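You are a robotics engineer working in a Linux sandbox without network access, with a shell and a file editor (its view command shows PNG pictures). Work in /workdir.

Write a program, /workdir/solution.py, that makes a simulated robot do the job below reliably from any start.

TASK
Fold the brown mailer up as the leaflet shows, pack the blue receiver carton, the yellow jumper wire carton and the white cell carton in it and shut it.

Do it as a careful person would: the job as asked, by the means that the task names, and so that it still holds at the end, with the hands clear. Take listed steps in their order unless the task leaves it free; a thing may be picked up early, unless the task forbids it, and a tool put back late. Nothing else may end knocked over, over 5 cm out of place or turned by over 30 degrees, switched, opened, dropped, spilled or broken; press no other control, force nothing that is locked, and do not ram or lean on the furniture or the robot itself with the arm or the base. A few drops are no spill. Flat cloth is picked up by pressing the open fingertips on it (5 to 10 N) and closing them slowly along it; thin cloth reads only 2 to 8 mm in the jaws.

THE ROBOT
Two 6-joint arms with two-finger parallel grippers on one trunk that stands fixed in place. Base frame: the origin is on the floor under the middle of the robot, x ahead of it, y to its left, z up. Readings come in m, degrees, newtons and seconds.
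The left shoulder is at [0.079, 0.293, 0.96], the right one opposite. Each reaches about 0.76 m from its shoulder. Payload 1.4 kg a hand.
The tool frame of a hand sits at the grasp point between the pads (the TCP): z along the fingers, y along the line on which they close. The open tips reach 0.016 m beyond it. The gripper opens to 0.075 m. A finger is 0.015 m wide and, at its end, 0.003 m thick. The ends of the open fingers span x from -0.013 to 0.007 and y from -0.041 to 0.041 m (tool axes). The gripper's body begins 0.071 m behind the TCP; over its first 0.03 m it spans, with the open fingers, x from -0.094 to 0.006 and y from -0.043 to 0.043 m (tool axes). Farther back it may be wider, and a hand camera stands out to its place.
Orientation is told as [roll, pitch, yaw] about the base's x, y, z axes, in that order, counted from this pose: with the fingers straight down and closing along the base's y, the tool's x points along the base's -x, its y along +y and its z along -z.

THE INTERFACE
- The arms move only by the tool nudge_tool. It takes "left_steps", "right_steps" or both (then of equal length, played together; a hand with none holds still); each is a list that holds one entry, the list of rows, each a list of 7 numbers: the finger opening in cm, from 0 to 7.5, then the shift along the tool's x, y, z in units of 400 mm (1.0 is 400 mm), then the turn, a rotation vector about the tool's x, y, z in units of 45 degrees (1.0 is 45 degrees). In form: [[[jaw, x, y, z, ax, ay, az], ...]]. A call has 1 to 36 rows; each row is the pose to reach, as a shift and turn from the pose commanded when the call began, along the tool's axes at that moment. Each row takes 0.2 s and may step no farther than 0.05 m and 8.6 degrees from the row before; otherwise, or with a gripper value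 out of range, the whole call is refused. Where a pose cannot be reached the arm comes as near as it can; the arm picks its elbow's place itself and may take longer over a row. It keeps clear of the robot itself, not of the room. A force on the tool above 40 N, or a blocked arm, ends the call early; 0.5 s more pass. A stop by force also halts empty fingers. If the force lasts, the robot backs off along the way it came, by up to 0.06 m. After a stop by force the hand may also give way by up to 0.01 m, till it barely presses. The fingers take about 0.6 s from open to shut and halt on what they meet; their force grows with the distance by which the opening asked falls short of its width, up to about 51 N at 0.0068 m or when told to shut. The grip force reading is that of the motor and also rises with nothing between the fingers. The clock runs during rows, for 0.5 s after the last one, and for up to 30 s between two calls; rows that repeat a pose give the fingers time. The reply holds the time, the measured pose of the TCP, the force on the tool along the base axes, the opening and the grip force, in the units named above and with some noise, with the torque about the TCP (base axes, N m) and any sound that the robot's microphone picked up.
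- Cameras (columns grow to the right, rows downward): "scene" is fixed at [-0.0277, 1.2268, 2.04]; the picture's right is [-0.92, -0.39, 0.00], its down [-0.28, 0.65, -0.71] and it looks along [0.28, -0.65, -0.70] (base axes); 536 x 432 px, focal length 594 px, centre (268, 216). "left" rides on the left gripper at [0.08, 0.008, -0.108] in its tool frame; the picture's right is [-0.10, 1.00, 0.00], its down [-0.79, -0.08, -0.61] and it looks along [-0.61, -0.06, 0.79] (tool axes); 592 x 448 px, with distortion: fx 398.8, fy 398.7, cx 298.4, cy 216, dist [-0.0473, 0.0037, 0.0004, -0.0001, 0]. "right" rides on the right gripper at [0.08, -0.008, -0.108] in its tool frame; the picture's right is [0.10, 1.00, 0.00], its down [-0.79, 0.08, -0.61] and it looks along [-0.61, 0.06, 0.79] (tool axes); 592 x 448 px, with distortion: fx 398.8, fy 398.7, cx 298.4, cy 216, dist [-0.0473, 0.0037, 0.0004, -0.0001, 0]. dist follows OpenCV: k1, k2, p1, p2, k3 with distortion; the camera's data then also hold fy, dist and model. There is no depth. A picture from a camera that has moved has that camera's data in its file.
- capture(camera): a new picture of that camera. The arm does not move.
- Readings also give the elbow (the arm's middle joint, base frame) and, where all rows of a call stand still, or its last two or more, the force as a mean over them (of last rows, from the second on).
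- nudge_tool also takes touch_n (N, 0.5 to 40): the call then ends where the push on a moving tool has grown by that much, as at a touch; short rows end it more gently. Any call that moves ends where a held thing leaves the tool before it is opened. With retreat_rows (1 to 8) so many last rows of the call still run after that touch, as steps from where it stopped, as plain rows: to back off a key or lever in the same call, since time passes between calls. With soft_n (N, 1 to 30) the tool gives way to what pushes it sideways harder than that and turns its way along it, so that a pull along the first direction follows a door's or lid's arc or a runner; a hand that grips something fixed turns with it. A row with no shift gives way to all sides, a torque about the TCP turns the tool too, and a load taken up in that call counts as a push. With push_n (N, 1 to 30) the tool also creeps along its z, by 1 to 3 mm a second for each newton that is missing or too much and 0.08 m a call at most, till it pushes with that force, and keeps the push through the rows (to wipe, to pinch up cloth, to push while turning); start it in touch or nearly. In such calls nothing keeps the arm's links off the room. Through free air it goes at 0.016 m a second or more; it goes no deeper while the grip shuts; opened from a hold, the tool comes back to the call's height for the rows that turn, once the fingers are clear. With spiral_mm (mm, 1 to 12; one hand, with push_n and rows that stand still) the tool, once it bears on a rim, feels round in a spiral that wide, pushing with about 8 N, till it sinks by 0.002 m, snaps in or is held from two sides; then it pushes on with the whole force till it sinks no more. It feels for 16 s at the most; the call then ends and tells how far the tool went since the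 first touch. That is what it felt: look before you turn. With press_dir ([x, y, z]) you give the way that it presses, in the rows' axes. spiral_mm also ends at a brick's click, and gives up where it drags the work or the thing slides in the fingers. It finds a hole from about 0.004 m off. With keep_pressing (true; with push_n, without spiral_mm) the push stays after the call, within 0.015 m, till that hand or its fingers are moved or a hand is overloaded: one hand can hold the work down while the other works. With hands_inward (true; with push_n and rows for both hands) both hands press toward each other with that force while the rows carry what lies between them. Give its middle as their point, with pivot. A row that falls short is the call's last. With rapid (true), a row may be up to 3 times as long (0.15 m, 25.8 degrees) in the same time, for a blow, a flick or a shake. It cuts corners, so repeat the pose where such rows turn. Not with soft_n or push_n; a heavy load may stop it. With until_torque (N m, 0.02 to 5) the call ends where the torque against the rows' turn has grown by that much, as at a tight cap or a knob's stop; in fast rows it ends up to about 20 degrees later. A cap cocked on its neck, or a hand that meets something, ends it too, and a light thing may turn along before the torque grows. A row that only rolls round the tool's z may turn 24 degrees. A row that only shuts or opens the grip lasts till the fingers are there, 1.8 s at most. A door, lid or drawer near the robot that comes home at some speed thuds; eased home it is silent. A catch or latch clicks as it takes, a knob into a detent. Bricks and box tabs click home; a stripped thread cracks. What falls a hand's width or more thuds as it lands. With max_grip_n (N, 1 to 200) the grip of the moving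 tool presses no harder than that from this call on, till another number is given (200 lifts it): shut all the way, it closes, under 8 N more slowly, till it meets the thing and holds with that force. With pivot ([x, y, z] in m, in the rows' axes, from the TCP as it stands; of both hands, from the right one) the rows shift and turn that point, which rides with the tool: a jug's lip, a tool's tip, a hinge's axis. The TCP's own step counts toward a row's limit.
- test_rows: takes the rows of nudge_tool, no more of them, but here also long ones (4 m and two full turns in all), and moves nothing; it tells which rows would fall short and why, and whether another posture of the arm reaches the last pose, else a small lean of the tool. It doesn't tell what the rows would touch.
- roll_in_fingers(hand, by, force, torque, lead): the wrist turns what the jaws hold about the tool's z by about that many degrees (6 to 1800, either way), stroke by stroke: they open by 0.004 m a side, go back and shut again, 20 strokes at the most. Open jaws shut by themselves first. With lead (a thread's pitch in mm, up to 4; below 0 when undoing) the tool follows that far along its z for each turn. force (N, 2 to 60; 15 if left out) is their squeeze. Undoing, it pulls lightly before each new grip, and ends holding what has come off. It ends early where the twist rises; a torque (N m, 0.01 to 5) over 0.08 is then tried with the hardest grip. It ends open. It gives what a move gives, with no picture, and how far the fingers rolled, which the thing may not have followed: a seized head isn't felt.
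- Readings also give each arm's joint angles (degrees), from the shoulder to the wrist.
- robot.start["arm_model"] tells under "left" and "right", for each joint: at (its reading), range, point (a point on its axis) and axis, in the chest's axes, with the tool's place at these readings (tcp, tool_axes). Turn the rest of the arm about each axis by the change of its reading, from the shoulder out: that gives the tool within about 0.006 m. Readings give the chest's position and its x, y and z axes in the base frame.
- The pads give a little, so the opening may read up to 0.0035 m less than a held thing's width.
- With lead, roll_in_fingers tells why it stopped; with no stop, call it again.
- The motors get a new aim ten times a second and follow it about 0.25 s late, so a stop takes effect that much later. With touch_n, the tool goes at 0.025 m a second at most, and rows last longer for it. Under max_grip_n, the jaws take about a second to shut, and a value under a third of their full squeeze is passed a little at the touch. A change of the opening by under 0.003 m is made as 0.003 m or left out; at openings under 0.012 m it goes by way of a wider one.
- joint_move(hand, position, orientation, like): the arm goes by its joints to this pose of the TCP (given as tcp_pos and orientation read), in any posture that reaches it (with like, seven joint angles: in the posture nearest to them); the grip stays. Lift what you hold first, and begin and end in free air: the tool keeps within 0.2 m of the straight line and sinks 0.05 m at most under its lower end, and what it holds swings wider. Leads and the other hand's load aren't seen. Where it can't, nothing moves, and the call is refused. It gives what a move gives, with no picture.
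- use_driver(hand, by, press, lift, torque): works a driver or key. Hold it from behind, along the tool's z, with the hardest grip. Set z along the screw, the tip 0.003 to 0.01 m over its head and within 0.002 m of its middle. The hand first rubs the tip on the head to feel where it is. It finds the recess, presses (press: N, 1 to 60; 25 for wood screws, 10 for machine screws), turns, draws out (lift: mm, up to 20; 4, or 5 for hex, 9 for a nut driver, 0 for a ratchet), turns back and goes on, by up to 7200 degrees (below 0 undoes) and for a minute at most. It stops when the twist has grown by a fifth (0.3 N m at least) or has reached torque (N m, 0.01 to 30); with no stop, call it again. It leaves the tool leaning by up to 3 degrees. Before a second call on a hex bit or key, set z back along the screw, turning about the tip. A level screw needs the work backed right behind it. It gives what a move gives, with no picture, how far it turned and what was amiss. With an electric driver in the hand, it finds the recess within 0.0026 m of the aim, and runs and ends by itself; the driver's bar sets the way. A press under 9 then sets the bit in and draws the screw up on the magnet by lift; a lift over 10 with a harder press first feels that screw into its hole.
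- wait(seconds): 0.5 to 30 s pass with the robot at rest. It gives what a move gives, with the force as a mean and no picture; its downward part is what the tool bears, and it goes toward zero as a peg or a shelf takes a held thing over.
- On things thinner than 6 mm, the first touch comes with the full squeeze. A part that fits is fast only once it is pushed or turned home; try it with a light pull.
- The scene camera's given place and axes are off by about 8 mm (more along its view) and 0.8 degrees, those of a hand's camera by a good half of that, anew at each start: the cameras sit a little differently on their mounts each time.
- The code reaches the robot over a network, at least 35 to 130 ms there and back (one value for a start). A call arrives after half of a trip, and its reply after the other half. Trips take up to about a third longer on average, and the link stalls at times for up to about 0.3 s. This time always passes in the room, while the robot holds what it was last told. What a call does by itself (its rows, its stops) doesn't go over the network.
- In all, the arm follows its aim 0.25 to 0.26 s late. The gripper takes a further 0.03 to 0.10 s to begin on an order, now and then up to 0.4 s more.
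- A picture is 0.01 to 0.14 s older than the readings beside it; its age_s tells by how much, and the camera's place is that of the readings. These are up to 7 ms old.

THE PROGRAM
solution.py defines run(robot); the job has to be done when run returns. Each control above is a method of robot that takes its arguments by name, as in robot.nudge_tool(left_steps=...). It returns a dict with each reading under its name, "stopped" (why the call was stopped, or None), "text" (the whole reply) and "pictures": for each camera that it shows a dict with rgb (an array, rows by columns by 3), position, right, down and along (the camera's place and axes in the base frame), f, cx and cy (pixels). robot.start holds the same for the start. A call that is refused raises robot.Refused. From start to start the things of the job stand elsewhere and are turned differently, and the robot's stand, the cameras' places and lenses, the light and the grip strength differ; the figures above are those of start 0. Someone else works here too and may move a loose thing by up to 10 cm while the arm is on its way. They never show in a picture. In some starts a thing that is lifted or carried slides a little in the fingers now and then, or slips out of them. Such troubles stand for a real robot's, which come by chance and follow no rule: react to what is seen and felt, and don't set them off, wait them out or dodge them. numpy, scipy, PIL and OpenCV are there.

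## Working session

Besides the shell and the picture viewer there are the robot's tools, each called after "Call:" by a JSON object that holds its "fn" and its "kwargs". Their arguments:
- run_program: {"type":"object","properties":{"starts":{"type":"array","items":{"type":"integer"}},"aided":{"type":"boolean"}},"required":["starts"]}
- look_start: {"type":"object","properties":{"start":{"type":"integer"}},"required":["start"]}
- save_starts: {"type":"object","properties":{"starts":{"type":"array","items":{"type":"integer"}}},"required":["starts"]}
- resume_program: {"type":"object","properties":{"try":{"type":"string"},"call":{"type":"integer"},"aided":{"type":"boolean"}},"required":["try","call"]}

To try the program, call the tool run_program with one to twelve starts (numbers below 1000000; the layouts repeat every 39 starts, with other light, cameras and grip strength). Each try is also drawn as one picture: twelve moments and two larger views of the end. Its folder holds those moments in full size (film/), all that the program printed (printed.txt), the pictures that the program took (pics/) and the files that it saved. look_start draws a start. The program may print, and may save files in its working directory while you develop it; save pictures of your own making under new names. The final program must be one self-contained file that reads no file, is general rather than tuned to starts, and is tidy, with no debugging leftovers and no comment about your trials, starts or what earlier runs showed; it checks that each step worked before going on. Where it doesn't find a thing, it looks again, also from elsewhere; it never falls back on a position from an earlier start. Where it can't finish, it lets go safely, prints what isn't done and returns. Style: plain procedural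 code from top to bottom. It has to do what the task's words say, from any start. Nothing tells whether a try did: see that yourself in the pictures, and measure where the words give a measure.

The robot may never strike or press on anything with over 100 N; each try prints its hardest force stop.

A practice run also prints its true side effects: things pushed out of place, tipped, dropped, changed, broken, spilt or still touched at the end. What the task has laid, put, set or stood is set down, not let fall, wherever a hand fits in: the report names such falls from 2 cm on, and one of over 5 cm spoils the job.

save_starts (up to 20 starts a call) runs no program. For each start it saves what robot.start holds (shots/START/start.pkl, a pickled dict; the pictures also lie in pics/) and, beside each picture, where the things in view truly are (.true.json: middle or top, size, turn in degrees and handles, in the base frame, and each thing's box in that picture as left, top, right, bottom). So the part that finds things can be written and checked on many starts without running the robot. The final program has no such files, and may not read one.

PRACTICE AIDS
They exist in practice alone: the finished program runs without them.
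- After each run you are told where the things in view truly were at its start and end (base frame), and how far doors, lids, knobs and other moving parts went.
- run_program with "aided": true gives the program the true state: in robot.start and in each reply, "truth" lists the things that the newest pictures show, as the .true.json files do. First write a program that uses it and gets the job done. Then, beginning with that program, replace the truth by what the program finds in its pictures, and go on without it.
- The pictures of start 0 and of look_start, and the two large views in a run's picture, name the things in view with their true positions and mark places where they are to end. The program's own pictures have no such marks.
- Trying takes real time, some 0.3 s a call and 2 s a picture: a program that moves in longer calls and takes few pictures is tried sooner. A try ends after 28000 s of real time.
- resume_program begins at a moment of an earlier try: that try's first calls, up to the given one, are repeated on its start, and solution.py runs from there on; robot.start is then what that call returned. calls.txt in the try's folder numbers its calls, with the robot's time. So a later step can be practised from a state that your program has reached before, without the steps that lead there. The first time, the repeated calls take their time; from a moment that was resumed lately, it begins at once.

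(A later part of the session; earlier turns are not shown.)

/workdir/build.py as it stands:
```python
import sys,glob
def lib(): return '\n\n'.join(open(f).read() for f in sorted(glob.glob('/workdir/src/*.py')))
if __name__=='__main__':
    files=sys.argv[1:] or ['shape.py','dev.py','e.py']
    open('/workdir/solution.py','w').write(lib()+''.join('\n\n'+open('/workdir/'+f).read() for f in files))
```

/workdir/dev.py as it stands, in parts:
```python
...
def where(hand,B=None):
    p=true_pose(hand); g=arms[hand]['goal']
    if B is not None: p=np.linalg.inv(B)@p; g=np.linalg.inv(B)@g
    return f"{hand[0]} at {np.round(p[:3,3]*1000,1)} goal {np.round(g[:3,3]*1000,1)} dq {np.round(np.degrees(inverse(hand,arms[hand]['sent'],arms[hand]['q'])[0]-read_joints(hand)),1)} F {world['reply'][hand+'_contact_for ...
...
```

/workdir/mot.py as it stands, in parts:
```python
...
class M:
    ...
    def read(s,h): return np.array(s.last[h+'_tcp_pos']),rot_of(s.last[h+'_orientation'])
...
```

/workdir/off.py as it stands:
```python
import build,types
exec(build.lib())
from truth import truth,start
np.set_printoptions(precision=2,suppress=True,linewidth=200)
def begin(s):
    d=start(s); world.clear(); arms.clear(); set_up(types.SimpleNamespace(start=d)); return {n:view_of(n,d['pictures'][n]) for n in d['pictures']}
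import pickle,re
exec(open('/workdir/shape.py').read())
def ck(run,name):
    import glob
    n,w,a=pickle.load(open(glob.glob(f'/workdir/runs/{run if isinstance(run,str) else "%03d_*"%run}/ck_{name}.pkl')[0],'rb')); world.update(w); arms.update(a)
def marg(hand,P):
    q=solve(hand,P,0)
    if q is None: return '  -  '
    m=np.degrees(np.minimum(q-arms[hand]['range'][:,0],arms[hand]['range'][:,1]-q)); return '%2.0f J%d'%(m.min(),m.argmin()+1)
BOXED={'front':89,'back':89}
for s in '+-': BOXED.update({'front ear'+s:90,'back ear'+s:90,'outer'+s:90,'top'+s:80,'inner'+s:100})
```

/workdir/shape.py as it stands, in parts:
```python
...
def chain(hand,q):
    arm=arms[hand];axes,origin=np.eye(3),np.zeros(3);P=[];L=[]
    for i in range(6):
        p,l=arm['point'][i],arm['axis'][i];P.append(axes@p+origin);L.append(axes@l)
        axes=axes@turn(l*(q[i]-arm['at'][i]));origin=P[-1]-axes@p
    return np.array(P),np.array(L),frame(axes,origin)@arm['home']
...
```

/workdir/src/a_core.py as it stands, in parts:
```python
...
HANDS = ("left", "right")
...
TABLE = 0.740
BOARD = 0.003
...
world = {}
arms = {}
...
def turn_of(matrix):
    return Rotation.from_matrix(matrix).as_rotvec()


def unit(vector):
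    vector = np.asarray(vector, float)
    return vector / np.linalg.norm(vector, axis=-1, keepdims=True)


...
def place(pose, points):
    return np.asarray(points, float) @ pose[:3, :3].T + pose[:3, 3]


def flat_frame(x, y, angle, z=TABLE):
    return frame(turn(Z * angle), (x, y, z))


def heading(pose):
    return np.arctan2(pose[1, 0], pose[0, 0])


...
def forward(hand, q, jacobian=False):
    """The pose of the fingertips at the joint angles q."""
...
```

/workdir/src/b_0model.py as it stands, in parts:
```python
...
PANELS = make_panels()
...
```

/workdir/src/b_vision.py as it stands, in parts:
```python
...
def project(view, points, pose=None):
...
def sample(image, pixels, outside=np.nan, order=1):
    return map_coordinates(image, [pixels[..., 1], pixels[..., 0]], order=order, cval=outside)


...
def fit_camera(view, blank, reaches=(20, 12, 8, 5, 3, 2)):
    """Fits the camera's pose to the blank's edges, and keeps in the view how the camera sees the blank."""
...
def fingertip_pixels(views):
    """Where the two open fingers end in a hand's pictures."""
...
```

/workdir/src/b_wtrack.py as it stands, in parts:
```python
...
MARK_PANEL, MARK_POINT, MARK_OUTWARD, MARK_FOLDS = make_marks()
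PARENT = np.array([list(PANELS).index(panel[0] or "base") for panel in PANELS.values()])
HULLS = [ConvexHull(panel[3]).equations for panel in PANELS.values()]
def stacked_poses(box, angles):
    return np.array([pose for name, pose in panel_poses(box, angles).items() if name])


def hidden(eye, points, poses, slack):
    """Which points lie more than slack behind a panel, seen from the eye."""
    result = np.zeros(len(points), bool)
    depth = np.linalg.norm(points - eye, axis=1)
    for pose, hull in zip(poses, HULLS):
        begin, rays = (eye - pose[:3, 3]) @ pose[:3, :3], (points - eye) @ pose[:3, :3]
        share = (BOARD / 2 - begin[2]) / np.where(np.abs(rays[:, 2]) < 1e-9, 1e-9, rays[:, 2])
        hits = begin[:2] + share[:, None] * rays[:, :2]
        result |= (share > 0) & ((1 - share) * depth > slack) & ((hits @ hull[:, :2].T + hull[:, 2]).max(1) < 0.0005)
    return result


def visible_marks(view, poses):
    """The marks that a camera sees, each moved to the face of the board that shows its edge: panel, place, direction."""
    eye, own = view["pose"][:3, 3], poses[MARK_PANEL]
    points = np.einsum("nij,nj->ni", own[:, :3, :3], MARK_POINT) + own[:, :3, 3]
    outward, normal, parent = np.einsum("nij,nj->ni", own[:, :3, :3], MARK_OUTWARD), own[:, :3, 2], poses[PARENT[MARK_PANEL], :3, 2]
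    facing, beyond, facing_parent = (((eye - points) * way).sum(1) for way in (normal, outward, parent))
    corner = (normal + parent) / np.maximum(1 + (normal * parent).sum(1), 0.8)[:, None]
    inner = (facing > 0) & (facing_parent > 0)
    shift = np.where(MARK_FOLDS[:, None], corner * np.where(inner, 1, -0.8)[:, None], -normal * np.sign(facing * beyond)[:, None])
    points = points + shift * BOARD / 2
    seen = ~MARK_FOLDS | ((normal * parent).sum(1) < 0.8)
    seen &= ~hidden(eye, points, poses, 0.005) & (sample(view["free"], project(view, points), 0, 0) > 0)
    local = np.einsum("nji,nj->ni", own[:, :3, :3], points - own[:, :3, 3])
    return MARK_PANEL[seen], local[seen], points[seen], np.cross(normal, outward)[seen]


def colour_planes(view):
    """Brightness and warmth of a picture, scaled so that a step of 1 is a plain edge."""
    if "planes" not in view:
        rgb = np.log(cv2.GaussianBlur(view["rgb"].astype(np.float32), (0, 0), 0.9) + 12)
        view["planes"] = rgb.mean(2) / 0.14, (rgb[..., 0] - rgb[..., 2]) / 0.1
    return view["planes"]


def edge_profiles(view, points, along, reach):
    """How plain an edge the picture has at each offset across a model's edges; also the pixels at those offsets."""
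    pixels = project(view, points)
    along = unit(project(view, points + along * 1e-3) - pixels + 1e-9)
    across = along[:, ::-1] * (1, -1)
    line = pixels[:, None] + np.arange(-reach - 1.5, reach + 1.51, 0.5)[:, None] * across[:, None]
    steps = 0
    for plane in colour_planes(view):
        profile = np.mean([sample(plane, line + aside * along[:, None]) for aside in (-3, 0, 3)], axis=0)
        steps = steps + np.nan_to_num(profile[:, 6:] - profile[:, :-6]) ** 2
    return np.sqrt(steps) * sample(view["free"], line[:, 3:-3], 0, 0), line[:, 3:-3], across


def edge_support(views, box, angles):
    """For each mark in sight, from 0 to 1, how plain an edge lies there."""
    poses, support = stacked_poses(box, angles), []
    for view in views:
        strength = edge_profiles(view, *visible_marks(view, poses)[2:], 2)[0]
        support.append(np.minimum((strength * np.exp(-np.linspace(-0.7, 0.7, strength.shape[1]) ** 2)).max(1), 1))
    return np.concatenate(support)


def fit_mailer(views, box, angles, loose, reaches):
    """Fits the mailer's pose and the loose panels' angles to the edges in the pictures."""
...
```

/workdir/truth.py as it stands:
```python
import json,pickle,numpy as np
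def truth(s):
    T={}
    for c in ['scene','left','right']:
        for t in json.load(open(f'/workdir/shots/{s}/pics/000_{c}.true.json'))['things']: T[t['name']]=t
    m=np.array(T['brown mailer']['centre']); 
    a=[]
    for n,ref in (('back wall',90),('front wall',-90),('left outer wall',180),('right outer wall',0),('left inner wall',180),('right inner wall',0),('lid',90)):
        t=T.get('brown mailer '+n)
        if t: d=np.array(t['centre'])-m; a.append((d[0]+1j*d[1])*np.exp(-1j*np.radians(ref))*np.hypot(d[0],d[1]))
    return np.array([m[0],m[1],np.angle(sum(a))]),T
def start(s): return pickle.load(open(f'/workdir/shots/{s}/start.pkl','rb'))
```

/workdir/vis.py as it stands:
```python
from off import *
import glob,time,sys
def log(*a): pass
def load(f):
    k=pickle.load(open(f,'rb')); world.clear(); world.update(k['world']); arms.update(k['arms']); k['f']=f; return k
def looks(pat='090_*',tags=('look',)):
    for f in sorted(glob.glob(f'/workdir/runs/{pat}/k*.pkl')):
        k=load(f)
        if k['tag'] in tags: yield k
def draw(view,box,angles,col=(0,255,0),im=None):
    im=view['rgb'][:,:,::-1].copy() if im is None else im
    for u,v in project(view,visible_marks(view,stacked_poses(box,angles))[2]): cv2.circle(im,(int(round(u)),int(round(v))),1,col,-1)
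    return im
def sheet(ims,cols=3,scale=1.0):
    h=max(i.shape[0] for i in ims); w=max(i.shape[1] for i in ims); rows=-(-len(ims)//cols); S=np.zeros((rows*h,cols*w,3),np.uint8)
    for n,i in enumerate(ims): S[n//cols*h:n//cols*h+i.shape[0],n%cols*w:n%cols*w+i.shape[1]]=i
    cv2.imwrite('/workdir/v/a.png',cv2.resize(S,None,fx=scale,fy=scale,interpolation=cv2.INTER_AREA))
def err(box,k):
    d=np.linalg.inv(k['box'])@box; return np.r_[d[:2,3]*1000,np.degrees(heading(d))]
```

View /workdir/v/a.png

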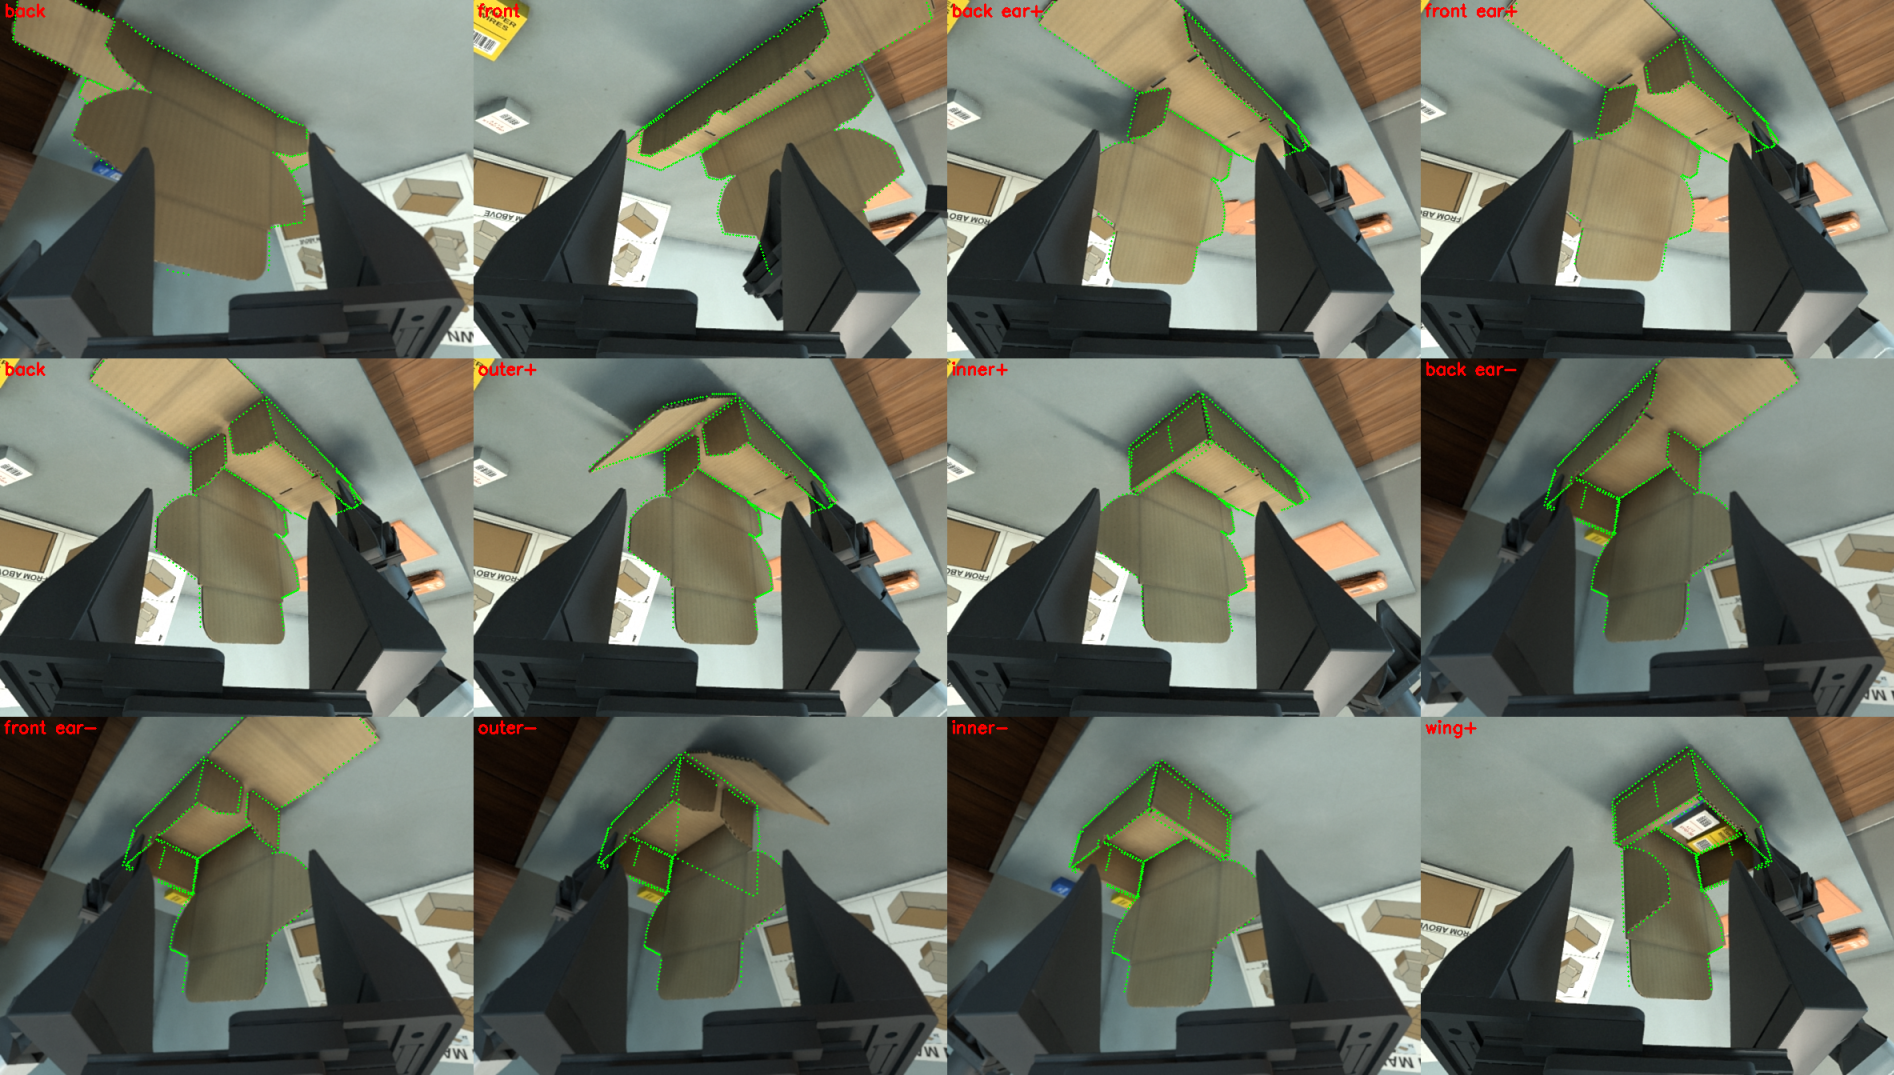

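```bash
cd /workdir && python3 - <<'EOF'
import re
p='src/b_wtrack.py'; s=open(p).read()
old=s[s.index("def hidden("):s.index("def visible_marks")]
new='''def hidden(eye, points, poses, owners=()):
    """Which points lie behind a panel, seen from the eye; the panels that they belong to don't count."""
    result = np.zeros(len(points), bool)
    depth = np.linalg.norm(points - eye, axis=1)
    for index, (pose, hull) in enumerate(zip(poses, HULLS)):
        begin, rays = (eye - pose[:3, 3]) @ pose[:3, :3], (points - eye) @ pose[:3, :3]
        share = (BOARD / 2 - begin[2]) / np.where(np.abs(rays[:, 2]) < 1e-9, 1e-9, rays[:, 2])
        hits = begin[:2] + share[:, None] * rays[:, :2]
        behind = (share > 0) & ((1 - share) * depth > 0.001) & ((hits @ hull[:, :2].T + hull[:, 2]).max(1) < 0.0005)
        result |= behind & ~np.any([owner == index for owner in owners], axis=0)
    return result


'''
s=s.replace(old,new)
s=s.replace("seen &= ~hidden(eye, points, poses, 0.005) & (sample(view[\"free\"], project(view, points), 0, 0) > 0)",
"seen &= ~hidden(eye, points, poses, (MARK_PANEL, np.where(MARK_FOLDS, PARENT[MARK_PANEL], -1)))\n    seen &= sample(view[\"free\"], project(view, points), 0, 0) > 0")
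open(p,'w').write(s)
EOF
cat > o2.py <<'EOF'
from vis import *
k=load('runs/090_start37/k037.pkl'); print(k['angles']); print({n:t['n'] for n,t in k['truth'].items() if 'left' in n},k['n'])
E=[];t=time.time()
for k in looks('090_start[35]*'):
    v=k['views'][0]
    loose=[n for n in ('front','back','lid','tuck') if abs(k['angles'].get('back',0))>5]
    b,a=fit_mailer([v],k['world']['box'],k['angles'],loose,(12,8,5,3))
    b2=flat_frame(*b[:2,3],heading(b))
    s=edge_support([v],b,a)
    e=err(b2,k); E.append(e)
    print(k['f'][-16:],v['name'][0],(k['names'] or ('',))[0],np.round(e,1),'z %.1f'%((b[2,3]-TABLE)*1000),'sup %.2f n %d'%(s.mean(),len(s)),{n:round(a[n]-k['angles'].get(n,0),1) for n in loose})
E=np.array(E); print(np.abs(E).mean(0),np.abs(E).max(0),(time.time()-t)/len(E))
EOF
python3 o2.py | sed 's/np.float64//g' | cut -c1-260
```

```text
{'front': 88.7, 'back': 88.6, 'lid': -0.2, 'tuck': 0.7, 'front ear+': 89.5, 'back ear+': 89.5, 'wing+': -0.5, 'outer+': 89.6, 'top+': 79.8, 'inner+': 99.5, 'front ear-': 88.9, 'back ear-': 88.5, 'wing-': -1.4, 'outer-': 83.3, 'top-': 1.3, 'inner-': 1.4}
{'brown mailer left lid wing': 425, 'brown mailer left back ear': 428, 'brown mailer left inner wall': 428, 'brown mailer left wall top': 425, 'brown mailer left outer wall': 424, 'brown mailer left front ear': 428, 'top left desk drawer': 30} 428
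start37/k007.pkl r  [ 1.1 -1.7 -0.3] z -2.1 sup 1.00 n 332 {}
start37/k009.pkl r  [ 0.5 -1.  -0.1] z -1.7 sup 1.00 n 315 {}
start37/k011.pkl r  [-3.   1.3 -0.2] z -0.0 sup 1.00 n 299 {}
start37/k013.pkl r  [-3.1  0.3  0.1] z -0.5 sup 1.00 n 305 {}
start37/k016.pkl l back [ 0.1 -1.8 -0.2] z -1.6 sup 0.94 n 236 {'front': (-2.7), 'back': (-0.7), 'lid': (1.6), 'tuck': (3.8)}
start37/k019.pkl r front [-1.7  1.6  0.3] z -1.6 sup 0.99 n 393 {'front': (-1.5), 'back': (-3.0), 'lid': (5.8), 'tuck': (5.2)}
start37/k020.pkl l  [-1.8  3.2  0.5] z -2.3 sup 0.99 n 377 {'front': (-1.5), 'back': (-0.5), 'lid': (1.9), 'tuck': (1.3)}
start37/k021.pkl r  [-2.2 -0.8  0.5] z -2.4 sup 0.98 n 378 {'front': (-0.7), 'back': (-0.2), 'lid': (0.8), 'tuck': (-0.1)}
start37/k023.pkl r back ear+ [-2.  -0.7  0.3] z -1.5 sup 0.98 n 380 {'front': (-0.9), 'back': (0.8), 'lid': (-1.3), 'tuck': (1.9)}
start37/k025.pkl r front ear+ [-0.1  2.2  0.3] z -1.8 sup 0.98 n 388 {'front': (-0.5), 'back': (0.8), 'lid': (-1.4), 'tuck': (0.5)}
start37/k027.pkl r back [-1.6 -0.2  0.9] z -2.4 sup 0.98 n 405 {'front': (-0.7), 'back': (1.0), 'lid': (-2.0), 'tuck': (2.6)}
start37/k028.pkl r outer+ [-2.3  1.   1.1] z -1.7 sup 0.98 n 455 {'front': (-0.8), 'back': (0.9), 'lid': (-1.6), 'tuck': (3.2)}
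start37/k031.pkl r inner+ [-2.5  1.7  0.7] z -1.9 sup 0.98 n 379 {'front': (-0.8), 'back': (-0.8), 'lid': (1.2), 'tuck': (1.5)}
start37/k032.pkl l  [0.4 3.3 0.3] z -2.2 sup 0.97 n 377 {'front': (-1.5), 'back': (-0.1), 'lid': (0.7), 'tuck': (2.9)}
start37/k034.pkl l back ear- [0.8 1.5 0.7] z -1.3 sup 0.97 n 377 {'front': (-1.0), 'back': (1.7), 'lid': (-2.2), 'tuck': (-0.0)}
start37/k036.pkl l front ear- [-0.1  3.8  0.3] z -2.6 sup 0.98 n 384 {'front': (-0.9), 'back': (1.8), 'lid': (-3.0), 'tuck': (6.8)}
start37/k037.pkl l outer- [6.3 3.2 0.2] z -4.2 sup 0.85 n 349 {'front': (-0.6), 'back': (-1.2), 'lid': (0.9), 'tuck': (2.6)}
start37/k040.pkl l inner- [ 2.4  3.6 -0.1] z -3.1 sup 0.98 n 360 {'front': (-1.3), 'back': (-0.7), 'lid': (0.9), 'tuck': (2.4)}
start37/k041.pkl l  [1.6 5.4 0.2] z -3.1 sup 0.98 n 366 {'front': (-0.0), 'back': (-0.6), 'lid': (1.1), 'tuck': (3.4)}
start37/k055.pkl l  [4.9 3.5 0.1] z -2.6 sup 1.00 n 368 {'front': (0.3), 'back': (-0.4), 'lid': (0.7), 'tuck': (2.5)}
start37/k056.pkl r  [-3.3 -0.8  0.4] z -2.1 sup 0.98 n 367 {'front': (0.9), 'back': (-0.5), 'lid': (0.4), 'tuck': (2.1)}
start37/k058.pkl r wing+ [-3.2 -0.2  0.6] z -2.8 sup 0.96 n 386 {'front': (0.9), 'back': (-0.3), 'lid': (0.7), 'tuck': (-0.3)}
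start37/k059.pkl l  [1.1 4.5 0.4] z -3.6 sup 1.00 n 375 {'front': (0.3), 'back': (-0.3), 'lid': (0.2), 'tuck': (4.6)}
start37/k060.pkl l  [1.  3.9 0.3] z -2.7 sup 0.98 n 381 {'front': (0.1), 'back': (0.1), 'lid': (0.2), 'tuck': (4.1)}
start37/k062.pkl l wing- [ 3.7  2.4 -0.3] z -3.1 sup 0.98 n 400 {'front': (0.4), 'back': (0.5), 'lid': (-1.2), 'tuck': (5.7)}
start37/k063.pkl l  [ 4.2  2.6 -0.1] z -3.7 sup 1.00 n 400 {'front': (0.3), 'back': (0.8), 'lid': (-1.2), 'tuck': (3.1)}
start37/k064.pkl r  [-1.3  3.4  0. ] z -3.5 sup 1.00 n 392 {'front': (1.0), 'back': (-1.1), 'lid': (1.1), 'tuck': (-0.4)}
start37/k066.pkl r tuck [-2.9  0.7  0.3] z -2.3 sup 0.99 n 429 {'front': (0.7), 'back': (-0.8), 'lid': (0.7), 'tuck': (1.0)}
start37/k067.pkl l  [1.7 3.7 0.4] z -4.8 sup 0.99 n 456 {'front': (0.6), 'back': (-0.2), 'lid': (-0.0), 'tuck': (1.3)}
start37/k073.pkl l lid [0.6 3.1 0.6] z -1.0 sup 0.95 n 369 {'front': (-1.8), 'back': (1.9), 'lid': (-3.9), 'tuck': (0.2)}
_start5/k005.pkl r  [-0.4  1.1 -0.1] z 2.0 sup 0.99 n 301 {}
_start5/k007.pkl r  [-0.8  0.8 -0.2] z 0.7 sup 0.99 n 304 {}
_start5/k010.pkl l back [-1.2 -2.1 -0.3] z -2.2 sup 0.94 n 268 {'front': (-1.5), 'back': (-0.7), 'lid': (0.6), 'tuck': (7.1)}
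_start5/k013.pkl r front [0.8 1.4 0.1] z -0.7 sup 0.99 n 382 {'front': (-1.8), 'back': (-2.2), 'lid': (5.3), 'tuck': (3.2)}
_start5/k014.pkl l  [1.6 2.6 0.4] z -4.0 sup 0.99 n 416 {'front': (-0.9), 'back': (-1.8), 'lid': (3.6), 'tuck': (-10.5)}
_start5/k015.pkl r  [-2.   1.2  0.4] z -0.3 sup 0.97 n 363 {'front': (-0.3), 'back': (0.1), 'lid': (0.2), 'tuck': (2.2)}
_start5/k017.pkl r back ear+ [-1.5  2.7  0.2] z -0.6 sup 0.97 n 367 {'front': (-0.7), 'back': (1.5), 'lid': (-1.7), 'tuck': (-1.4)}
_start5/k019.pkl r front ear+ [-0.9  4.2  0.2] z -0.4 sup 0.97 n 378 {'front': (-0.2), 'back': (1.2), 'lid': (-1.4), 'tuck': (-2.0)}
_start5/k021.pkl r back [-1.   2.3  0.2] z -0.8 sup 0.97 n 389 {'front': (-0.3), 'back': (1.5), 'lid': (-2.6), 'tuck': (3.4)}
_start5/k022.pkl r outer+ [-4.2  3.8  0.5] z -0.8 sup 0.86 n 358 {'front': (-0.6), 'back': (-2.1), 'lid': (2.8), 'tuck': (-1.0)}
_start5/k025.pkl r inner+ [-1.8  4.1  0.1] z -0.8 sup 0.98 n 367 {'front': (-0.9), 'back': (-1.6), 'lid': (2.2), 'tuck': (2.0)}
_start5/k026.pkl l  [ 3.4  3.2 -0.3] z -4.7 sup 0.96 n 411 {'front': (-1.1), 'back': (-1.7), 'lid': (2.5), 'tuck': (4.1)}
_start5/k028.pkl l back ear- [ 3.7  1.7 -0.3] z -3.9 sup 0.95 n 412 {'front': (-1.6), 'back': (1.6), 'lid': (-3.2), 'tuck': (9.0)}
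_start5/k030.pkl l front ear- [1.2 3.3 0.1] z -3.2 sup 0.95 n 425 {'front': (-0.3), 'back': (1.6), 'lid': (-2.8), 'tuck': (8.7)}
_start5/k031.pkl l outer- [ 8.5  2.4 -0.5] z -4.8 sup 0.85 n 389 {'front': (-0.4), 'back': (-1.9), 'lid': (2.4), 'tuck': (2.5)}
_start5/k034.pkl l inner- [3.2 3.5 0.1] z -5.0 sup 0.98 n 391 {'front': (-0.4), 'back': (0.1), 'lid': (-1.4), 'tuck': (7.6)}
_start5/k035.pkl l  [3.1 4.9 0.3] z -4.8 sup 0.98 n 404 {'front': (-0.6), 'back': (0.6), 'lid': (-1.3), 'tuck': (4.8)}
_start5/k047.pkl l  [ 6.2  3.3 -0. ] z -4.3 sup 0.99 n 400 {'front': (0.5), 'back': (-1.0), 'lid': (1.4), 'tuck': (4.2)}
_start5/k048.pkl r  [-3.2  3.2 -0.1] z -0.3 sup 0.97 n 343 {'front': (0.8), 'back': (-0.9), 'lid': (1.1), 'tuck': (1.5)}
_start5/k050.pkl r wing+ [-3.3  3.5 -0.1] z -1.0 sup 0.95 n 366 {'front': (0.9), 'back': (-0.4), 'lid': (1.0), 'tuck': (0.3)}
_start5/k051.pkl l  [2.7 2.8 0.1] z -4.8 sup 0.98 n 410 {'front': (0.6), 'back': (-1.5), 'lid': (1.7), 'tuck': (5.0)}
_start5/k052.pkl l  [2.5 2.8 0.4] z -4.4 sup 0.95 n 407 {'front': (0.3), 'back': (-1.7), 'lid': (2.3), 'tuck': (5.3)}
_start5/k054.pkl l wing- [ 5.1  1.2 -0.3] z -5.1 sup 0.95 n 426 {'front': (0.7), 'back': (-0.3), 'lid': (-0.7), 'tuck': (6.6)}
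_start5/k055.pkl l  [ 5.7  1.7 -0.1] z -5.8 sup 0.98 n 428 {'front': (0.7), 'back': (-0.5), 'lid': (0.3), 'tuck': (3.4)}
_start5/k056.pkl r  [-1.1  5.9 -0.6] z -1.5 sup 0.99 n 376 {'front': (0.6), 'back': (-0.6), 'lid': (1.0), 'tuck': (0.1)}
_start5/k058.pkl r tuck [-3.   3.3  0.1] z -1.0 sup 0.98 n 420 {'front': (0.7), 'back': (-0.6), 'lid': (0.9), 'tuck': (1.0)}
_start5/k059.pkl l  [1.8 2.3 0. ] z -5.2 sup 0.98 n 435 {'front': (0.7), 'back': (-0.3), 'lid': (0.0), 'tuck': (1.3)}
_start5/k065.pkl l lid [2.6 2.  0.2] z -3.6 sup 0.99 n 361 {'front': (-2.7), 'back': (0.3), 'lid': (0.2), 'tuck': (-9.3)}
_start5/k066.pkl l  [2.4 2.4 0.1] z -3.5 sup 0.98 n 361 {'front': (-0.5), 'back': (0.3), 'lid': (0.1), 'tuck': (-9.5)}
_start5/k072.pkl l lid [1.  1.3 0.3] z -1.8 sup 0.96 n 369 {'front': (-0.6), 'back': (1.8), 'lid': (-4.3), 'tuck': (0.4)}
[2.36 2.47 0.29] [8.52 5.93 1.07] 0.32946186860402427
```

```bash
cd /workdir; grep -h -E "^(left|right) \[|calibrated|recal" runs/090_start{5,37}/log.txt | cut -c1-200
```

```text
left [-1.1218 -0.5239  1.0401  0.4422 -0.668  -1.2851] [ 0.09   -0.1957 -0.2802] [ 0.8575 -3.2855  5.7915]
right [ 0.5995 -0.8108  0.9673 -1.4094 -0.1045  0.3929] [ 0.1874 -0.1104  0.1417] [-0.7549  5.371  -5.8408]
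calibrated 10 1.1712039392923848 4.406338480648827 [ 0.4337 -0.0431  0.2711]
left [-1.5817 -0.1653  0.5058  0.7564 -0.7253 -1.404 ] [ 0.0942 -0.3937 -0.2968] [ 1.7772 -3.3002  5.2125]
right [ 0.7539  0.3922 -0.3924 -0.8116  0.0633  0.2268] [ 0.1058 -0.2618  0.0923] [-0.2588  5.0925 -5.9644]
calibrated 8 1.4683682684951374 4.755390537805066 [0.4309 0.1227 0.0332]
recal moved [-0.7  2.8] 0.37
left [ 1.0471 -0.6484  0.8303  0.1233  1.0075 -3.0913] [-0.1034  0.2809 -0.0527] [ 1.5114  4.5087 -0.5352]
right [-0.6236  0.4729  0.3918  3.1413  0.8102  1.5654] [-0.3488 -0.1124  0.1475] [ 1.1653  2.2058 -0.0143]
calibrated 8 1.0323029955037273 4.314021866957015 [0.5327 0.1507 0.6163]
left [ 0.8424 -0.6713  0.9454  0.0453  0.9959 -2.5604] [-0.2622  0.2052 -0.0369] [ 2.396   4.0211 -1.6605]
right [-0.8377  0.6282  0.288   2.9682  0.3211  0.831 ] [-0.525   0.0546 -0.0014] [ 0.9167  1.6201 -0.4182]
calibrated 8 1.3769900668583754 4.860055006808339 [0.4326 0.1267 0.0345]
recal moved [-1.  1.] 0.27
```

```bash
cd /workdir && cat > cal1.py <<'EOF'
from vis import *
D=[]
for d in sorted(glob.glob('/workdir/runs/090_*')):
    n,w,a=pickle.load(open(d+'/ck_placed.pkl','rb')); world.clear(); world.update(w); arms.update(a)
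    V=[dict(name=v['name'],q=v['q'],sees=v['sees'],blank=v['blank'],kind='s') for v in w['views']]
    tips={h:fingertip_pixels([v for v in w['views'] if v['name']==h]) for h in HANDS}
    lens={h:{k:v[k] for k in ('focal','centre','lens')} for h in HANDS for v in w['views'] if v['name']==h}
    run=dict(d=d,V=V,tips=tips,lens=lens,arms=pickle.loads(pickle.dumps(a)),blanks=w['blanks'],corr=w['corr'],box=w['box'],L=[])
    for k in looks(d.split('/')[-1],('look','flat')):
        v=k['views'][0]; raw=np.linalg.inv(k['world']['corr'])@k['box']
        if k['angles'].get('back',0)<3:
            if fit_camera(v,k['box']): run['L'].append(dict(name=v['name'],q=v['q'],sees=v['sees'],raw=raw,kind='flat',f=k['f']))
        elif k['names'][:1] not in (('outer+',),('outer-',),('back',)):
            b,an=fit_mailer([v],k['box'],k['angles'],['front','back','lid','tuck'],(12,8,5,3))
            run['L'].append(dict(name=v['name'],q=v['q'],sees=np.linalg.inv(v['pose'])@b,raw=raw,kind=(k['names'] or ('-',))[0],f=k['f']))
    D.append(run); print(d,len(V),len(run['L']),np.round(w['corr'][:2,3]*1000,1),np.degrees(heading(w['corr'])),np.round((w['box']-np.linalg.inv(w['corr'])@w['box'])[:2,3]*1000,1))
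pickle.dump(D,open('cal.pkl','wb'))
k=load('runs/090_start37/k013.pkl'); print(k['truth']['brown mailer'],k['truth']['brown mailer back wall'])
print(arms['left']['point'],arms['left']['axis'],arms['left']['home'],np.degrees(arms['left']['at']))
EOF
python3 cal1.py
```

```text
Traceback (most recent call last):
  File "/workdir/cal1.py", line 12, in <module>
    if fit_camera(v,k['box']): run['L'].append(dict(name=v['name'],q=v['q'],sees=v['sees'],raw=raw,kind='flat',f=k['f']))
       ~~~~~~~~~~^^^^^^^^^^^^
  File "<string>", line 581, in fit_camera
NameError: name 'log' is not defined
```

```bash
cd /workdir && sed -i 's/^exec(build.lib())/def log(*a): pass\nexec(build.lib())/' off.py && python3 cal1.py
```

```text
/workdir/runs/090_start11 15 28 [-3.1 -0.9] -1.159152727691349 [-0.2 -8.9]
/workdir/runs/090_start12 16 19 [-3.5  2.3] -1.2759418938141864 [-0.4 -7.3]
/workdir/runs/090_start19 18 21 [-3.1 -2.8] -0.14011621218660555 [-2.7 -3.9]
/workdir/runs/090_start25 18 30 [ 4.1 -0.7] 0.20435710474309352 [3.6 0.7]
/workdir/runs/090_start29 18 35 [ 9.3 -1.7] 2.9718435976007296 [ 3.2 19.4]
/workdir/runs/090_start37 16 30 [-8.5  4.1] -0.7262038669793409 [-6.9 -1.4]
/workdir/runs/090_start5 18 28 [-0.5  2.9] 0.7747337148217768 [-2.1  8.8]
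/workdir/runs/090_start6 17 19 [-3.9  0.1] 0.26279540818566693 [-4.5  2.1]
{'name': 'brown mailer', 'centre': [0.439, 0.128, 0.742], 'size': [0.181, 0.108, 0.003], 'yaw': 3.0, 'tilt': 0, 'foot_top_z': [0.74, 0.743], 'n': 122} {'name': 'brown mailer back wall', 'centre': [0.436, 0.214, 0.742], 'moves': 'turns', 'axis': [1.0, 0.04, 0.0], 'pivot': [0.437, 0.182, 0.742], 'now': -0.0, 'shut_open': [90.0, 0.0], 'n': 122}
[[0.06 0.3  0.92]
 [0.08 0.29 0.96]
 [0.11 0.27 1.22]
 [0.34 0.16 1.25]
 [0.37 0.15 1.17]
 [0.34 0.16 1.14]] [[ 0.    0.   -1.  ]
 [ 0.44  0.9   0.  ]
 [ 0.44  0.9   0.  ]
 [ 0.44  0.9   0.  ]
 [ 0.9  -0.44  0.01]
 [-0.    0.02  1.  ]] [[-1.    0.01  0.    0.29]
 [ 0.01  1.   -0.02  0.16]
 [-0.   -0.02 -1.    0.99]
 [ 0.    0.    0.    1.  ]] [26.31  8.07 89.94 81.47 89.13 25.84]
```

```bash
cd /workdir && cat > cal2.py <<'EOF'
from vis import *
D=pickle.load(open('cal.pkl','rb'))
middle=np.array([0,0.0,BOARD])
def grav(hand,q):
    P,L,T=chain(hand,q)
    pts=[P[2],P[3],place(T,(-0.044,0,-0.14))]
    G=np.zeros((6,3))
    for j,(p,first) in enumerate(zip(pts,(2,3,6))):
        for i in range(first): G[i,j]=np.cross(p-P[i],-Z)@L[i]
    return G
def twist(hand,q,dq,p):
    P,L,T=chain(hand,q); return np.vstack([np.cross(L,p-P).T,L.T])
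rows=[]
# linearised: error of the seen mailer against the truth, as a function of the parameters
for r,run in enumerate(D):
    arms.update(run['arms'])
    for v in run['V']+run['L']:
        h=v['name']; a=arms[h]; q=v['q']+a['offset']
        B=v['raw'] if 'raw' in v else np.linalg.inv(run['corr'])@flat_frame(*run['blanks'][v['blank']])
        T=forward(h,q); C=T@a['mount']; S=C@v['sees']; p=S[:3,3]
        e=np.r_[p-B[:3,3],turn_of(S[:3,:3]@B[:3,:3].T)]
        J=twist(h,q,None,p)
        M=np.vstack([np.c_[np.cross(T[:3,:3].T,p-C[:3,3]).T,T[:3,:3]],np.c_[T[:3,:3],np.zeros((3,3))]])
        P,L,_=chain(h,q)
        rows.append(dict(r=r,h=h,e=e,J=J,M=M,G=grav(h,q),kind=v['kind'],blank=v.get('blank'),p=p,q=q,P=P,L=L,T=T))
pickle.dump(rows,open('rows.pkl','wb'))
for h in HANDS:
  for kind in sorted({x['kind'] for x in rows}):
    E=np.array([np.r_[(x['e'][:3]-(place(D[x['r']]['corr'],x['p'])-x['p'])*-1)*1000,np.degrees(x['e'][3:])] for x in rows if x['kind']==kind and x['h']==h]).reshape(-1,6)
    if len(E): print(h,kind,len(E),E.mean(0))
EOF
python3 cal2.py >/dev/null; cat > cal3.py <<'EOF'
from vis import *
rows=pickle.load(open('rows.pkl','rb')); D=pickle.load(open('cal.pkl','rb'))
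def solve_(feat,use=('s','flat'),show=False,verbose=False):
    names={}; A=[];b=[];tag=[]
    def col(n): return names.setdefault(n,len(names))
    pri={}
    for x in rows:
        c={}
        for i in range(6): c[(x['r'],x['h'],'o',i)]=(x['J'][:,i],0.03); c[(x['r'],x['h'],'m',i)]=(x['M'][:,i],0.006 if i<3 else 0.001)
        if x['blank'] is not None:
            for i,(vec,s) in enumerate(((np.eye(6)[0],.005),(np.eye(6)[1],.005),(np.eye(6)[5],.02))): c[(x['r'],'b',x['blank'],i)]=(vec,s)
        c.update(feat(x))
        for n,(v,s) in c.items(): col(n); pri[n]=s
        A.append(c); b.append(x['e']); tag.append(x['kind'])
    M=np.zeros((len(A),6,len(names)))
    for k,c in enumerate(A):
        for n,(v,s) in c.items(): M[k,:,names[n]]=v
    b=np.array(b); W=1/np.r_[[0.0008]*3,[0.005]*3]; u=np.array([t in use for t in tag]) if use else np.ones(len(tag),bool)
    Pm=np.diag([1/pri[n] for n in names])
    sol=np.linalg.lstsq(np.vstack([(M[u]*W[:,None]).reshape(-1,len(names)),Pm]),np.r_[-(b[u]*W).ravel(),np.zeros(len(names))],rcond=None)[0]
    R=(b+M@sol)*np.r_[[1000]*3,[57.3]*3]; s=np.array([t in('s','flat') for t in tag])
    print('flat rms',np.sqrt((R[s]**2).mean(0)),'3d rms',np.sqrt((R[~s]**2).mean(0)))
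    if show: print({n:round(float(sol[i]),4) for n,i in names.items() if isinstance(n,str)})
    if verbose:
      for h in HANDS:
        for kind in sorted(set(tag)):
            m=np.array([x['h']==h and x['kind']==kind for x in rows])
            if m.any(): print(h,kind,m.sum(),R[m].mean(0),R[m].std(0))
    return R,sol,names
if __name__=='__main__':
    print('base'); solve_(lambda x:{},verbose=True)
    print('gravity'); solve_(lambda x:{f'g{i}{j}':(x['J'][:,i]*x['G'][i,j],0.3) for i in range(1,6) for j in range(3) if abs(x['G'][i,j])>0},show=True)
    print('gravity each'); solve_(lambda x:{(x['r'],x['h'],'g',i):(x['J'][:,i]*x['G'][i].sum(),0.1) for i in range(1,6)})
    print('scale each'); solve_(lambda x:{(x['r'],x['h'],'s',i):(x['J'][:,i]*(x['q'][i]-1),0.05) for i in range(6)})
    print('base shift'); solve_(lambda x:{(x['r'],x['h'],'t',i):(np.eye(6)[i],0.005) for i in range(3)})
    print('base shift, both'); solve_(lambda x:{(x['r'],'t',i):(np.eye(6)[i],0.005) for i in range(3)})
    print('base tilt'); solve_(lambda x:{(x['r'],x['h'],'t',i):(np.r_[np.cross(np.eye(3)[i],x['p']-x['P'][0]),np.eye(3)[i]],0.01) for i in range(2)})
    print('links'); solve_(lambda x:{(x['r'],x['h'],'l',i):(np.r_[unit(x['P'][i+1]-x['P'][i]),0,0,0],0.003) for i in range(1,5)})
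EOF
python3 cal3.py
```

```text
base
flat rms [1.43 1.44 1.67 0.41 0.45 0.3 ] 3d rms [1.9  2.62 2.51 0.26 0.18 0.38]
left - 60 [ 1.31 -1.63 -2.2  -0.15  0.09 -0.06] [1.13 2.07 1.27 0.2  0.12 0.38]
left back ear- 8 [-0.32 -1.78 -1.39  0.23  0.05 -0.11] [0.97 1.06 1.2  0.25 0.12 0.3 ]
left flat 26 [-0.02  0.61 -0.57  0.05 -0.26  0.29] [0.97 1.81 1.36 0.15 0.21 0.28]
left front ear- 8 [ 1.7   0.45 -1.61  0.05 -0.09 -0.01] [0.7  0.74 1.02 0.12 0.12 0.23]
left inner- 9 [ 1.66 -1.97 -2.33 -0.21  0.05 -0.14] [0.83 0.98 0.9  0.1  0.1  0.38]
left lid 8 [ 1.16 -1.   -1.71 -0.18  0.06  0.31] [0.57 1.27 1.13 0.14 0.04 0.22]
left s 72 [-0.31 -0.24  0.12 -0.22  0.22 -0.03] [1.58 1.31 1.59 0.42 0.45 0.28]
left wing- 5 [-0.2  -2.8  -2.63 -0.14  0.05 -0.31] [0.24 0.67 0.85 0.07 0.09 0.29]
right - 18 [ 1.44  2.72 -2.72  0.15 -0.01 -0.28] [1.86 1.83 1.26 0.12 0.23 0.4 ]
right back ear+ 8 [ 1.22  2.12 -1.93 -0.03 -0.04 -0.08] [0.97 1.37 1.12 0.12 0.22 0.3 ]
right flat 26 [-0.81 -0.63 -0.31 -0.01  0.15  0.05] [1.32 1.19 1.45 0.16 0.21 0.27]
right front 8 [-0.79  0.47 -1.45 -0.42 -0.23 -0.2 ] [0.73 1.62 1.51 0.14 0.18 0.31]
right front ear+ 8 [ 3.24  1.1  -2.08  0.17 -0.09 -0.16] [0.81 1.59 1.17 0.11 0.24 0.29]
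right inner+ 8 [ 2.66  2.22 -2.36  0.38  0.08 -0.05] [0.7  1.5  1.33 0.14 0.23 0.28]
right s 64 [0.35 0.27 0.09 0.21 0.16 0.03] [1.27 1.35 1.88 0.44 0.47 0.27]
right tuck 5 [ 1.65  3.63 -2.71  0.06 -0.04 -0.22] [0.62 1.62 0.93 0.06 0.22 0.29]
right wing+ 5 [ 1.39  3.79 -2.7   0.27 -0.01 -0.23] [0.84 1.56 0.73 0.09 0.21 0.23]
gravity
flat rms [1.3  1.41 1.62 0.4  0.43 0.3 ] 3d rms [1.88 2.59 2.49 0.25 0.22 0.37]
{'g10': -0.0576, 'g11': -0.0779, 'g12': 0.1544, 'g21': 0.1068, 'g22': -0.1404, 'g32': 0.1973, 'g42': -0.076, 'g52': -0.005}
gravity each
flat rms [1.11 1.26 1.01 0.39 0.41 0.28] 3d rms [2.   2.64 2.17 0.26 0.19 0.34]
scale each
flat rms [1.06 1.13 1.07 0.37 0.42 0.27] 3d rms [2.05 2.75 2.42 0.25 0.17 0.36]
base shift
flat rms [1.08 1.19 1.1  0.35 0.37 0.24] 3d rms [2.2  2.62 2.52 0.26 0.2  0.4 ]
base shift, both
flat rms [1.14 1.25 1.25 0.39 0.43 0.35] 3d rms [2.25 2.61 2.58 0.26 0.2  0.54]
base tilt
flat rms [1.39 1.36 1.4  0.37 0.39 0.26] 3d rms [1.88 2.92 2.01 0.24 0.21 0.39]
links
flat rms [1.02 1.24 1.14 0.38 0.4  0.28] 3d rms [2.02 2.7  2.49 0.25 0.16 0.35]
```

```bash
cd /workdir && python3 - <<'EOF'
p='src/b_wtrack.py'; s=open(p).read()
old=s[s.index("def colour_planes("):s.index("def edge_support")]
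new='''def colour_planes(view):
    """Brightness and warmth of a picture."""
    if "planes" not in view:
        rgb = cv2.GaussianBlur(view["rgb"].astype(np.float32), (0, 0), 0.7)
        view["planes"] = rgb.mean(2), rgb[..., 0] - rgb[..., 2]
    return view["planes"]


def edge_profiles(view, points, along, reach):
    """How plain an edge the picture has at each offset across a model's edges, 1 being plain; also the pixels there."""
    pixels = project(view, points)
    along = unit(project(view, points + along * 1e-3) - pixels + 1e-9)
    across = along[:, ::-1] * (1, -1)
    line = pixels[:, None] + np.arange(-reach - 1, reach + 1.01, 0.5)[:, None] * across[:, None]
    bright, warm = (np.mean([sample(plane, line + aside * along[:, None]) for aside in (-2.5, 0, 2.5)], axis=0)
                    for plane in colour_planes(view))
    steps = np.hypot((bright[:, 4:] - bright[:, :-4]) / 0.12, (warm[:, 4:] - warm[:, :-4]) / 0.085)
    steps = np.nan_to_num(steps) / (np.nan_to_num(bright, nan=100).mean(1, keepdims=True) + 12)
    return steps * sample(view["free"], line[:, 2:-2], 0, 0), line[:, 2:-2], across


'''
s=s.replace(old,new); open(p,'w').write(s)
EOF
cat > o3.py <<'EOF'
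from vis import *
from collections import defaultdict
R=defaultdict(list); E=defaultdict(list)
names=list(PANELS)
for k in looks('090_start[235]*'):
    v=k['views'][0]
    if k['angles'].get('back',0)<3 or k['names'][:1] in (('outer+',),('outer-',),('back',),('lid',)): continue
    b,a=fit_mailer([v],k['box'],k['angles'],[],(8,5,3))
    E[v['name']].append(np.r_[(b-k['box'])[:3,3]*1000,np.degrees(turn_of(b[:3,:3]@k['box'][:3,:3].T))])
    poses=stacked_poses(b,a); panels,local,points,along=visible_marks(v,poses)
    st,line,across=edge_profiles(v,points,along,4); i=st.argmax(1); px=line[np.arange(len(i)),i]
    for n in range(len(i)):
        if st[n,i[n]]<0.8: continue
        m=np.argmin(np.linalg.norm(MARK_POINT-local[n],axis=1)+(MARK_PANEL!=panels[n]))
        out=poses[panels[n],:3,:3]@MARK_OUTWARD[m]; sg=np.sign((project(v,points[n]+out*1e-3)-project(v,points[n]))@across[n])
        R[(names[panels[n]],tuple(np.round(MARK_OUTWARD[m,:2]).astype(int).tolist()),bool(MARK_FOLDS[m]),v['name'][0])].append(sg*(px[n]-project(v,points[n]))@across[n])
for h in E: print(h,np.mean(E[h],0),np.std(E[h],0))
for key in sorted({k[:3] for k in R}):
    print(key,*[f"{h} {np.median(R[key+(h,)]):.1f}±{np.std(R[key+(h,)]):.1f} n{len(R[key+(h,)])}" for h in 'lr' if len(R[key+(h,)])>40]) if max(len(R[key+(h,)]) for h in 'lr')>100 else 0
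EOF
python3 o3.py
```

```text
right [ 0.82  1.12 -2.7   0.1   0.04  0.17] [1.99 1.35 1.52 0.22 0.11 0.31]
left [ 2.66 -1.73 -2.78 -0.01 -0.1   0.14] [1.05 1.82 1.65 0.15 0.19 0.27]
('back', (0, -1), True) l 0.0±1.4 n1170 r 0.5±1.1 n917
('back ear+', (-1, 0), True) l -1.0±1.0 n488 r -0.5±0.2 n88
('back ear+', (0, -1), False) l 3.0±1.7 n81 r 2.0±1.4 n144
('back ear+', (0, 1), False) r -0.5±0.6 n176
('back ear+', (1, 0), False) r 0.5±0.3 n128
('back ear-', (-1, 0), False) l 1.0±0.9 n128 r 0.5±0.5 n160
('back ear-', (0, -1), False) l 2.5±1.4 n144 r 2.5±1.0 n196
('back ear-', (0, 1), False) l 0.5±1.1 n175 r 0.0±1.0 n203
('back ear-', (1, 0), True) l -0.5±0.4 n88 r 0.5±1.7 n165
('front', (0, -1), False) l 0.5±1.8 n1691 r 0.0±1.7 n1219
('front', (0, 1), True) l 0.0±0.6 n1750 r -0.5±1.1 n1260
('front ear+', (-1, 0), True) l 1.0±1.2 n504 r -2.0±2.2 n238
('front ear+', (0, -1), False) l 0.5±1.6 n70 r -0.5±0.9 n195
('front ear+', (0, 1), False) r 1.5±1.2 n143
('front ear+', (1, 0), False) r 1.0±0.7 n128
('front ear-', (-1, 0), False) l 1.0±0.7 n126 r 1.0±1.4 n160
('front ear-', (0, -1), False) l -0.5±1.1 n210 r -1.0±1.9 n175
('front ear-', (0, 1), False) l 1.5±1.3 n136 r 1.5±0.9 n180
('front ear-', (1, 0), True) l 0.0±1.5 n412 r 1.5±1.3 n173
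('inner+', (-1, 0), True) l 2.0±1.1 n533 r -0.5±0.7 n379
('inner+', (0, -1), False) l 2.0±2.5 n122
('inner+', (0, 1), False) l 0.0±1.1 n574 r 0.0±0.3 n192
('inner+', (1, 0), False) l 0.5±2.6 n684 r 1.0±1.0 n95
('inner-', (-1, 0), False) l 1.5±1.4 n51 r -2.0±2.2 n316
('inner-', (0, -1), False) r -0.5±1.9 n194
('inner-', (0, 1), False) l 0.0±0.4 n192 r 0.0±1.4 n368
('inner-', (1, 0), True) l -0.5±1.1 n648 r 2.0±1.5 n166
('outer+', (-1, 0), True) l 3.0±2.0 n45 r 0.0±0.3 n440
('outer+', (0, -1), False) l 0.0±1.2 n640 r -0.5±1.6 n427
('outer+', (0, 1), False) l -0.5±0.7 n75 r 0.0±0.4 n468
('outer-', (0, -1), False) l 0.0±1.3 n591 r 0.5±1.1 n447
('outer-', (0, 1), False) l 0.5±0.5 n650 r 0.0±0.5 n265
('outer-', (1, 0), True) l 0.0±0.3 n748
('top+', (-1, 0), True) l -0.5±1.1 n493 r 0.0±0.3 n420
('top-', (1, 0), True) l 0.0±0.5 n714 r -0.5±1.1 n142
('tuck', (-1, 0), False) l -1.5±1.2 n561 r -0.5±0.8 n263
('tuck', (0, -1), True) l 0.0±1.0 n116 r -0.5±0.8 n119
('tuck', (0, 1), False) l -1.0±1.1 n711 r -1.0±1.0 n80
('tuck', (1, 0), False) l -0.5±0.8 n543 r -1.0±1.3 n337
('wing+', (-1, 0), True) l 0.0±1.8 n346 r -0.5±0.5 n240
('wing+', (0, -1), False) l -1.0±1.4 n187 r -1.5±2.3 n131
('wing+', (0, 1), False) l 0.0±0.7 n444 r 0.0±1.0 n325
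('wing+', (1, -1), False) l -0.5±0.7 n400 r -1.0±0.9 n233
('wing+', (1, 0), False) l 0.0±0.3 n154 r 0.0±0.6 n132
('wing-', (-1, -1), False) l -1.5±1.0 n409 r -0.5±1.0 n289
('wing-', (-1, 0), False) l 0.0±1.3 n239 r 0.0±0.5 n141
('wing-', (0, -1), False) l 0.0±2.3 n186 r -1.5±1.1 n136
('wing-', (0, 1), False) l 0.5±1.2 n523 r 0.0±0.3 n330
('wing-', (1, 0), True) l -0.5±1.1 n232 r 0.0±0.8 n160
```

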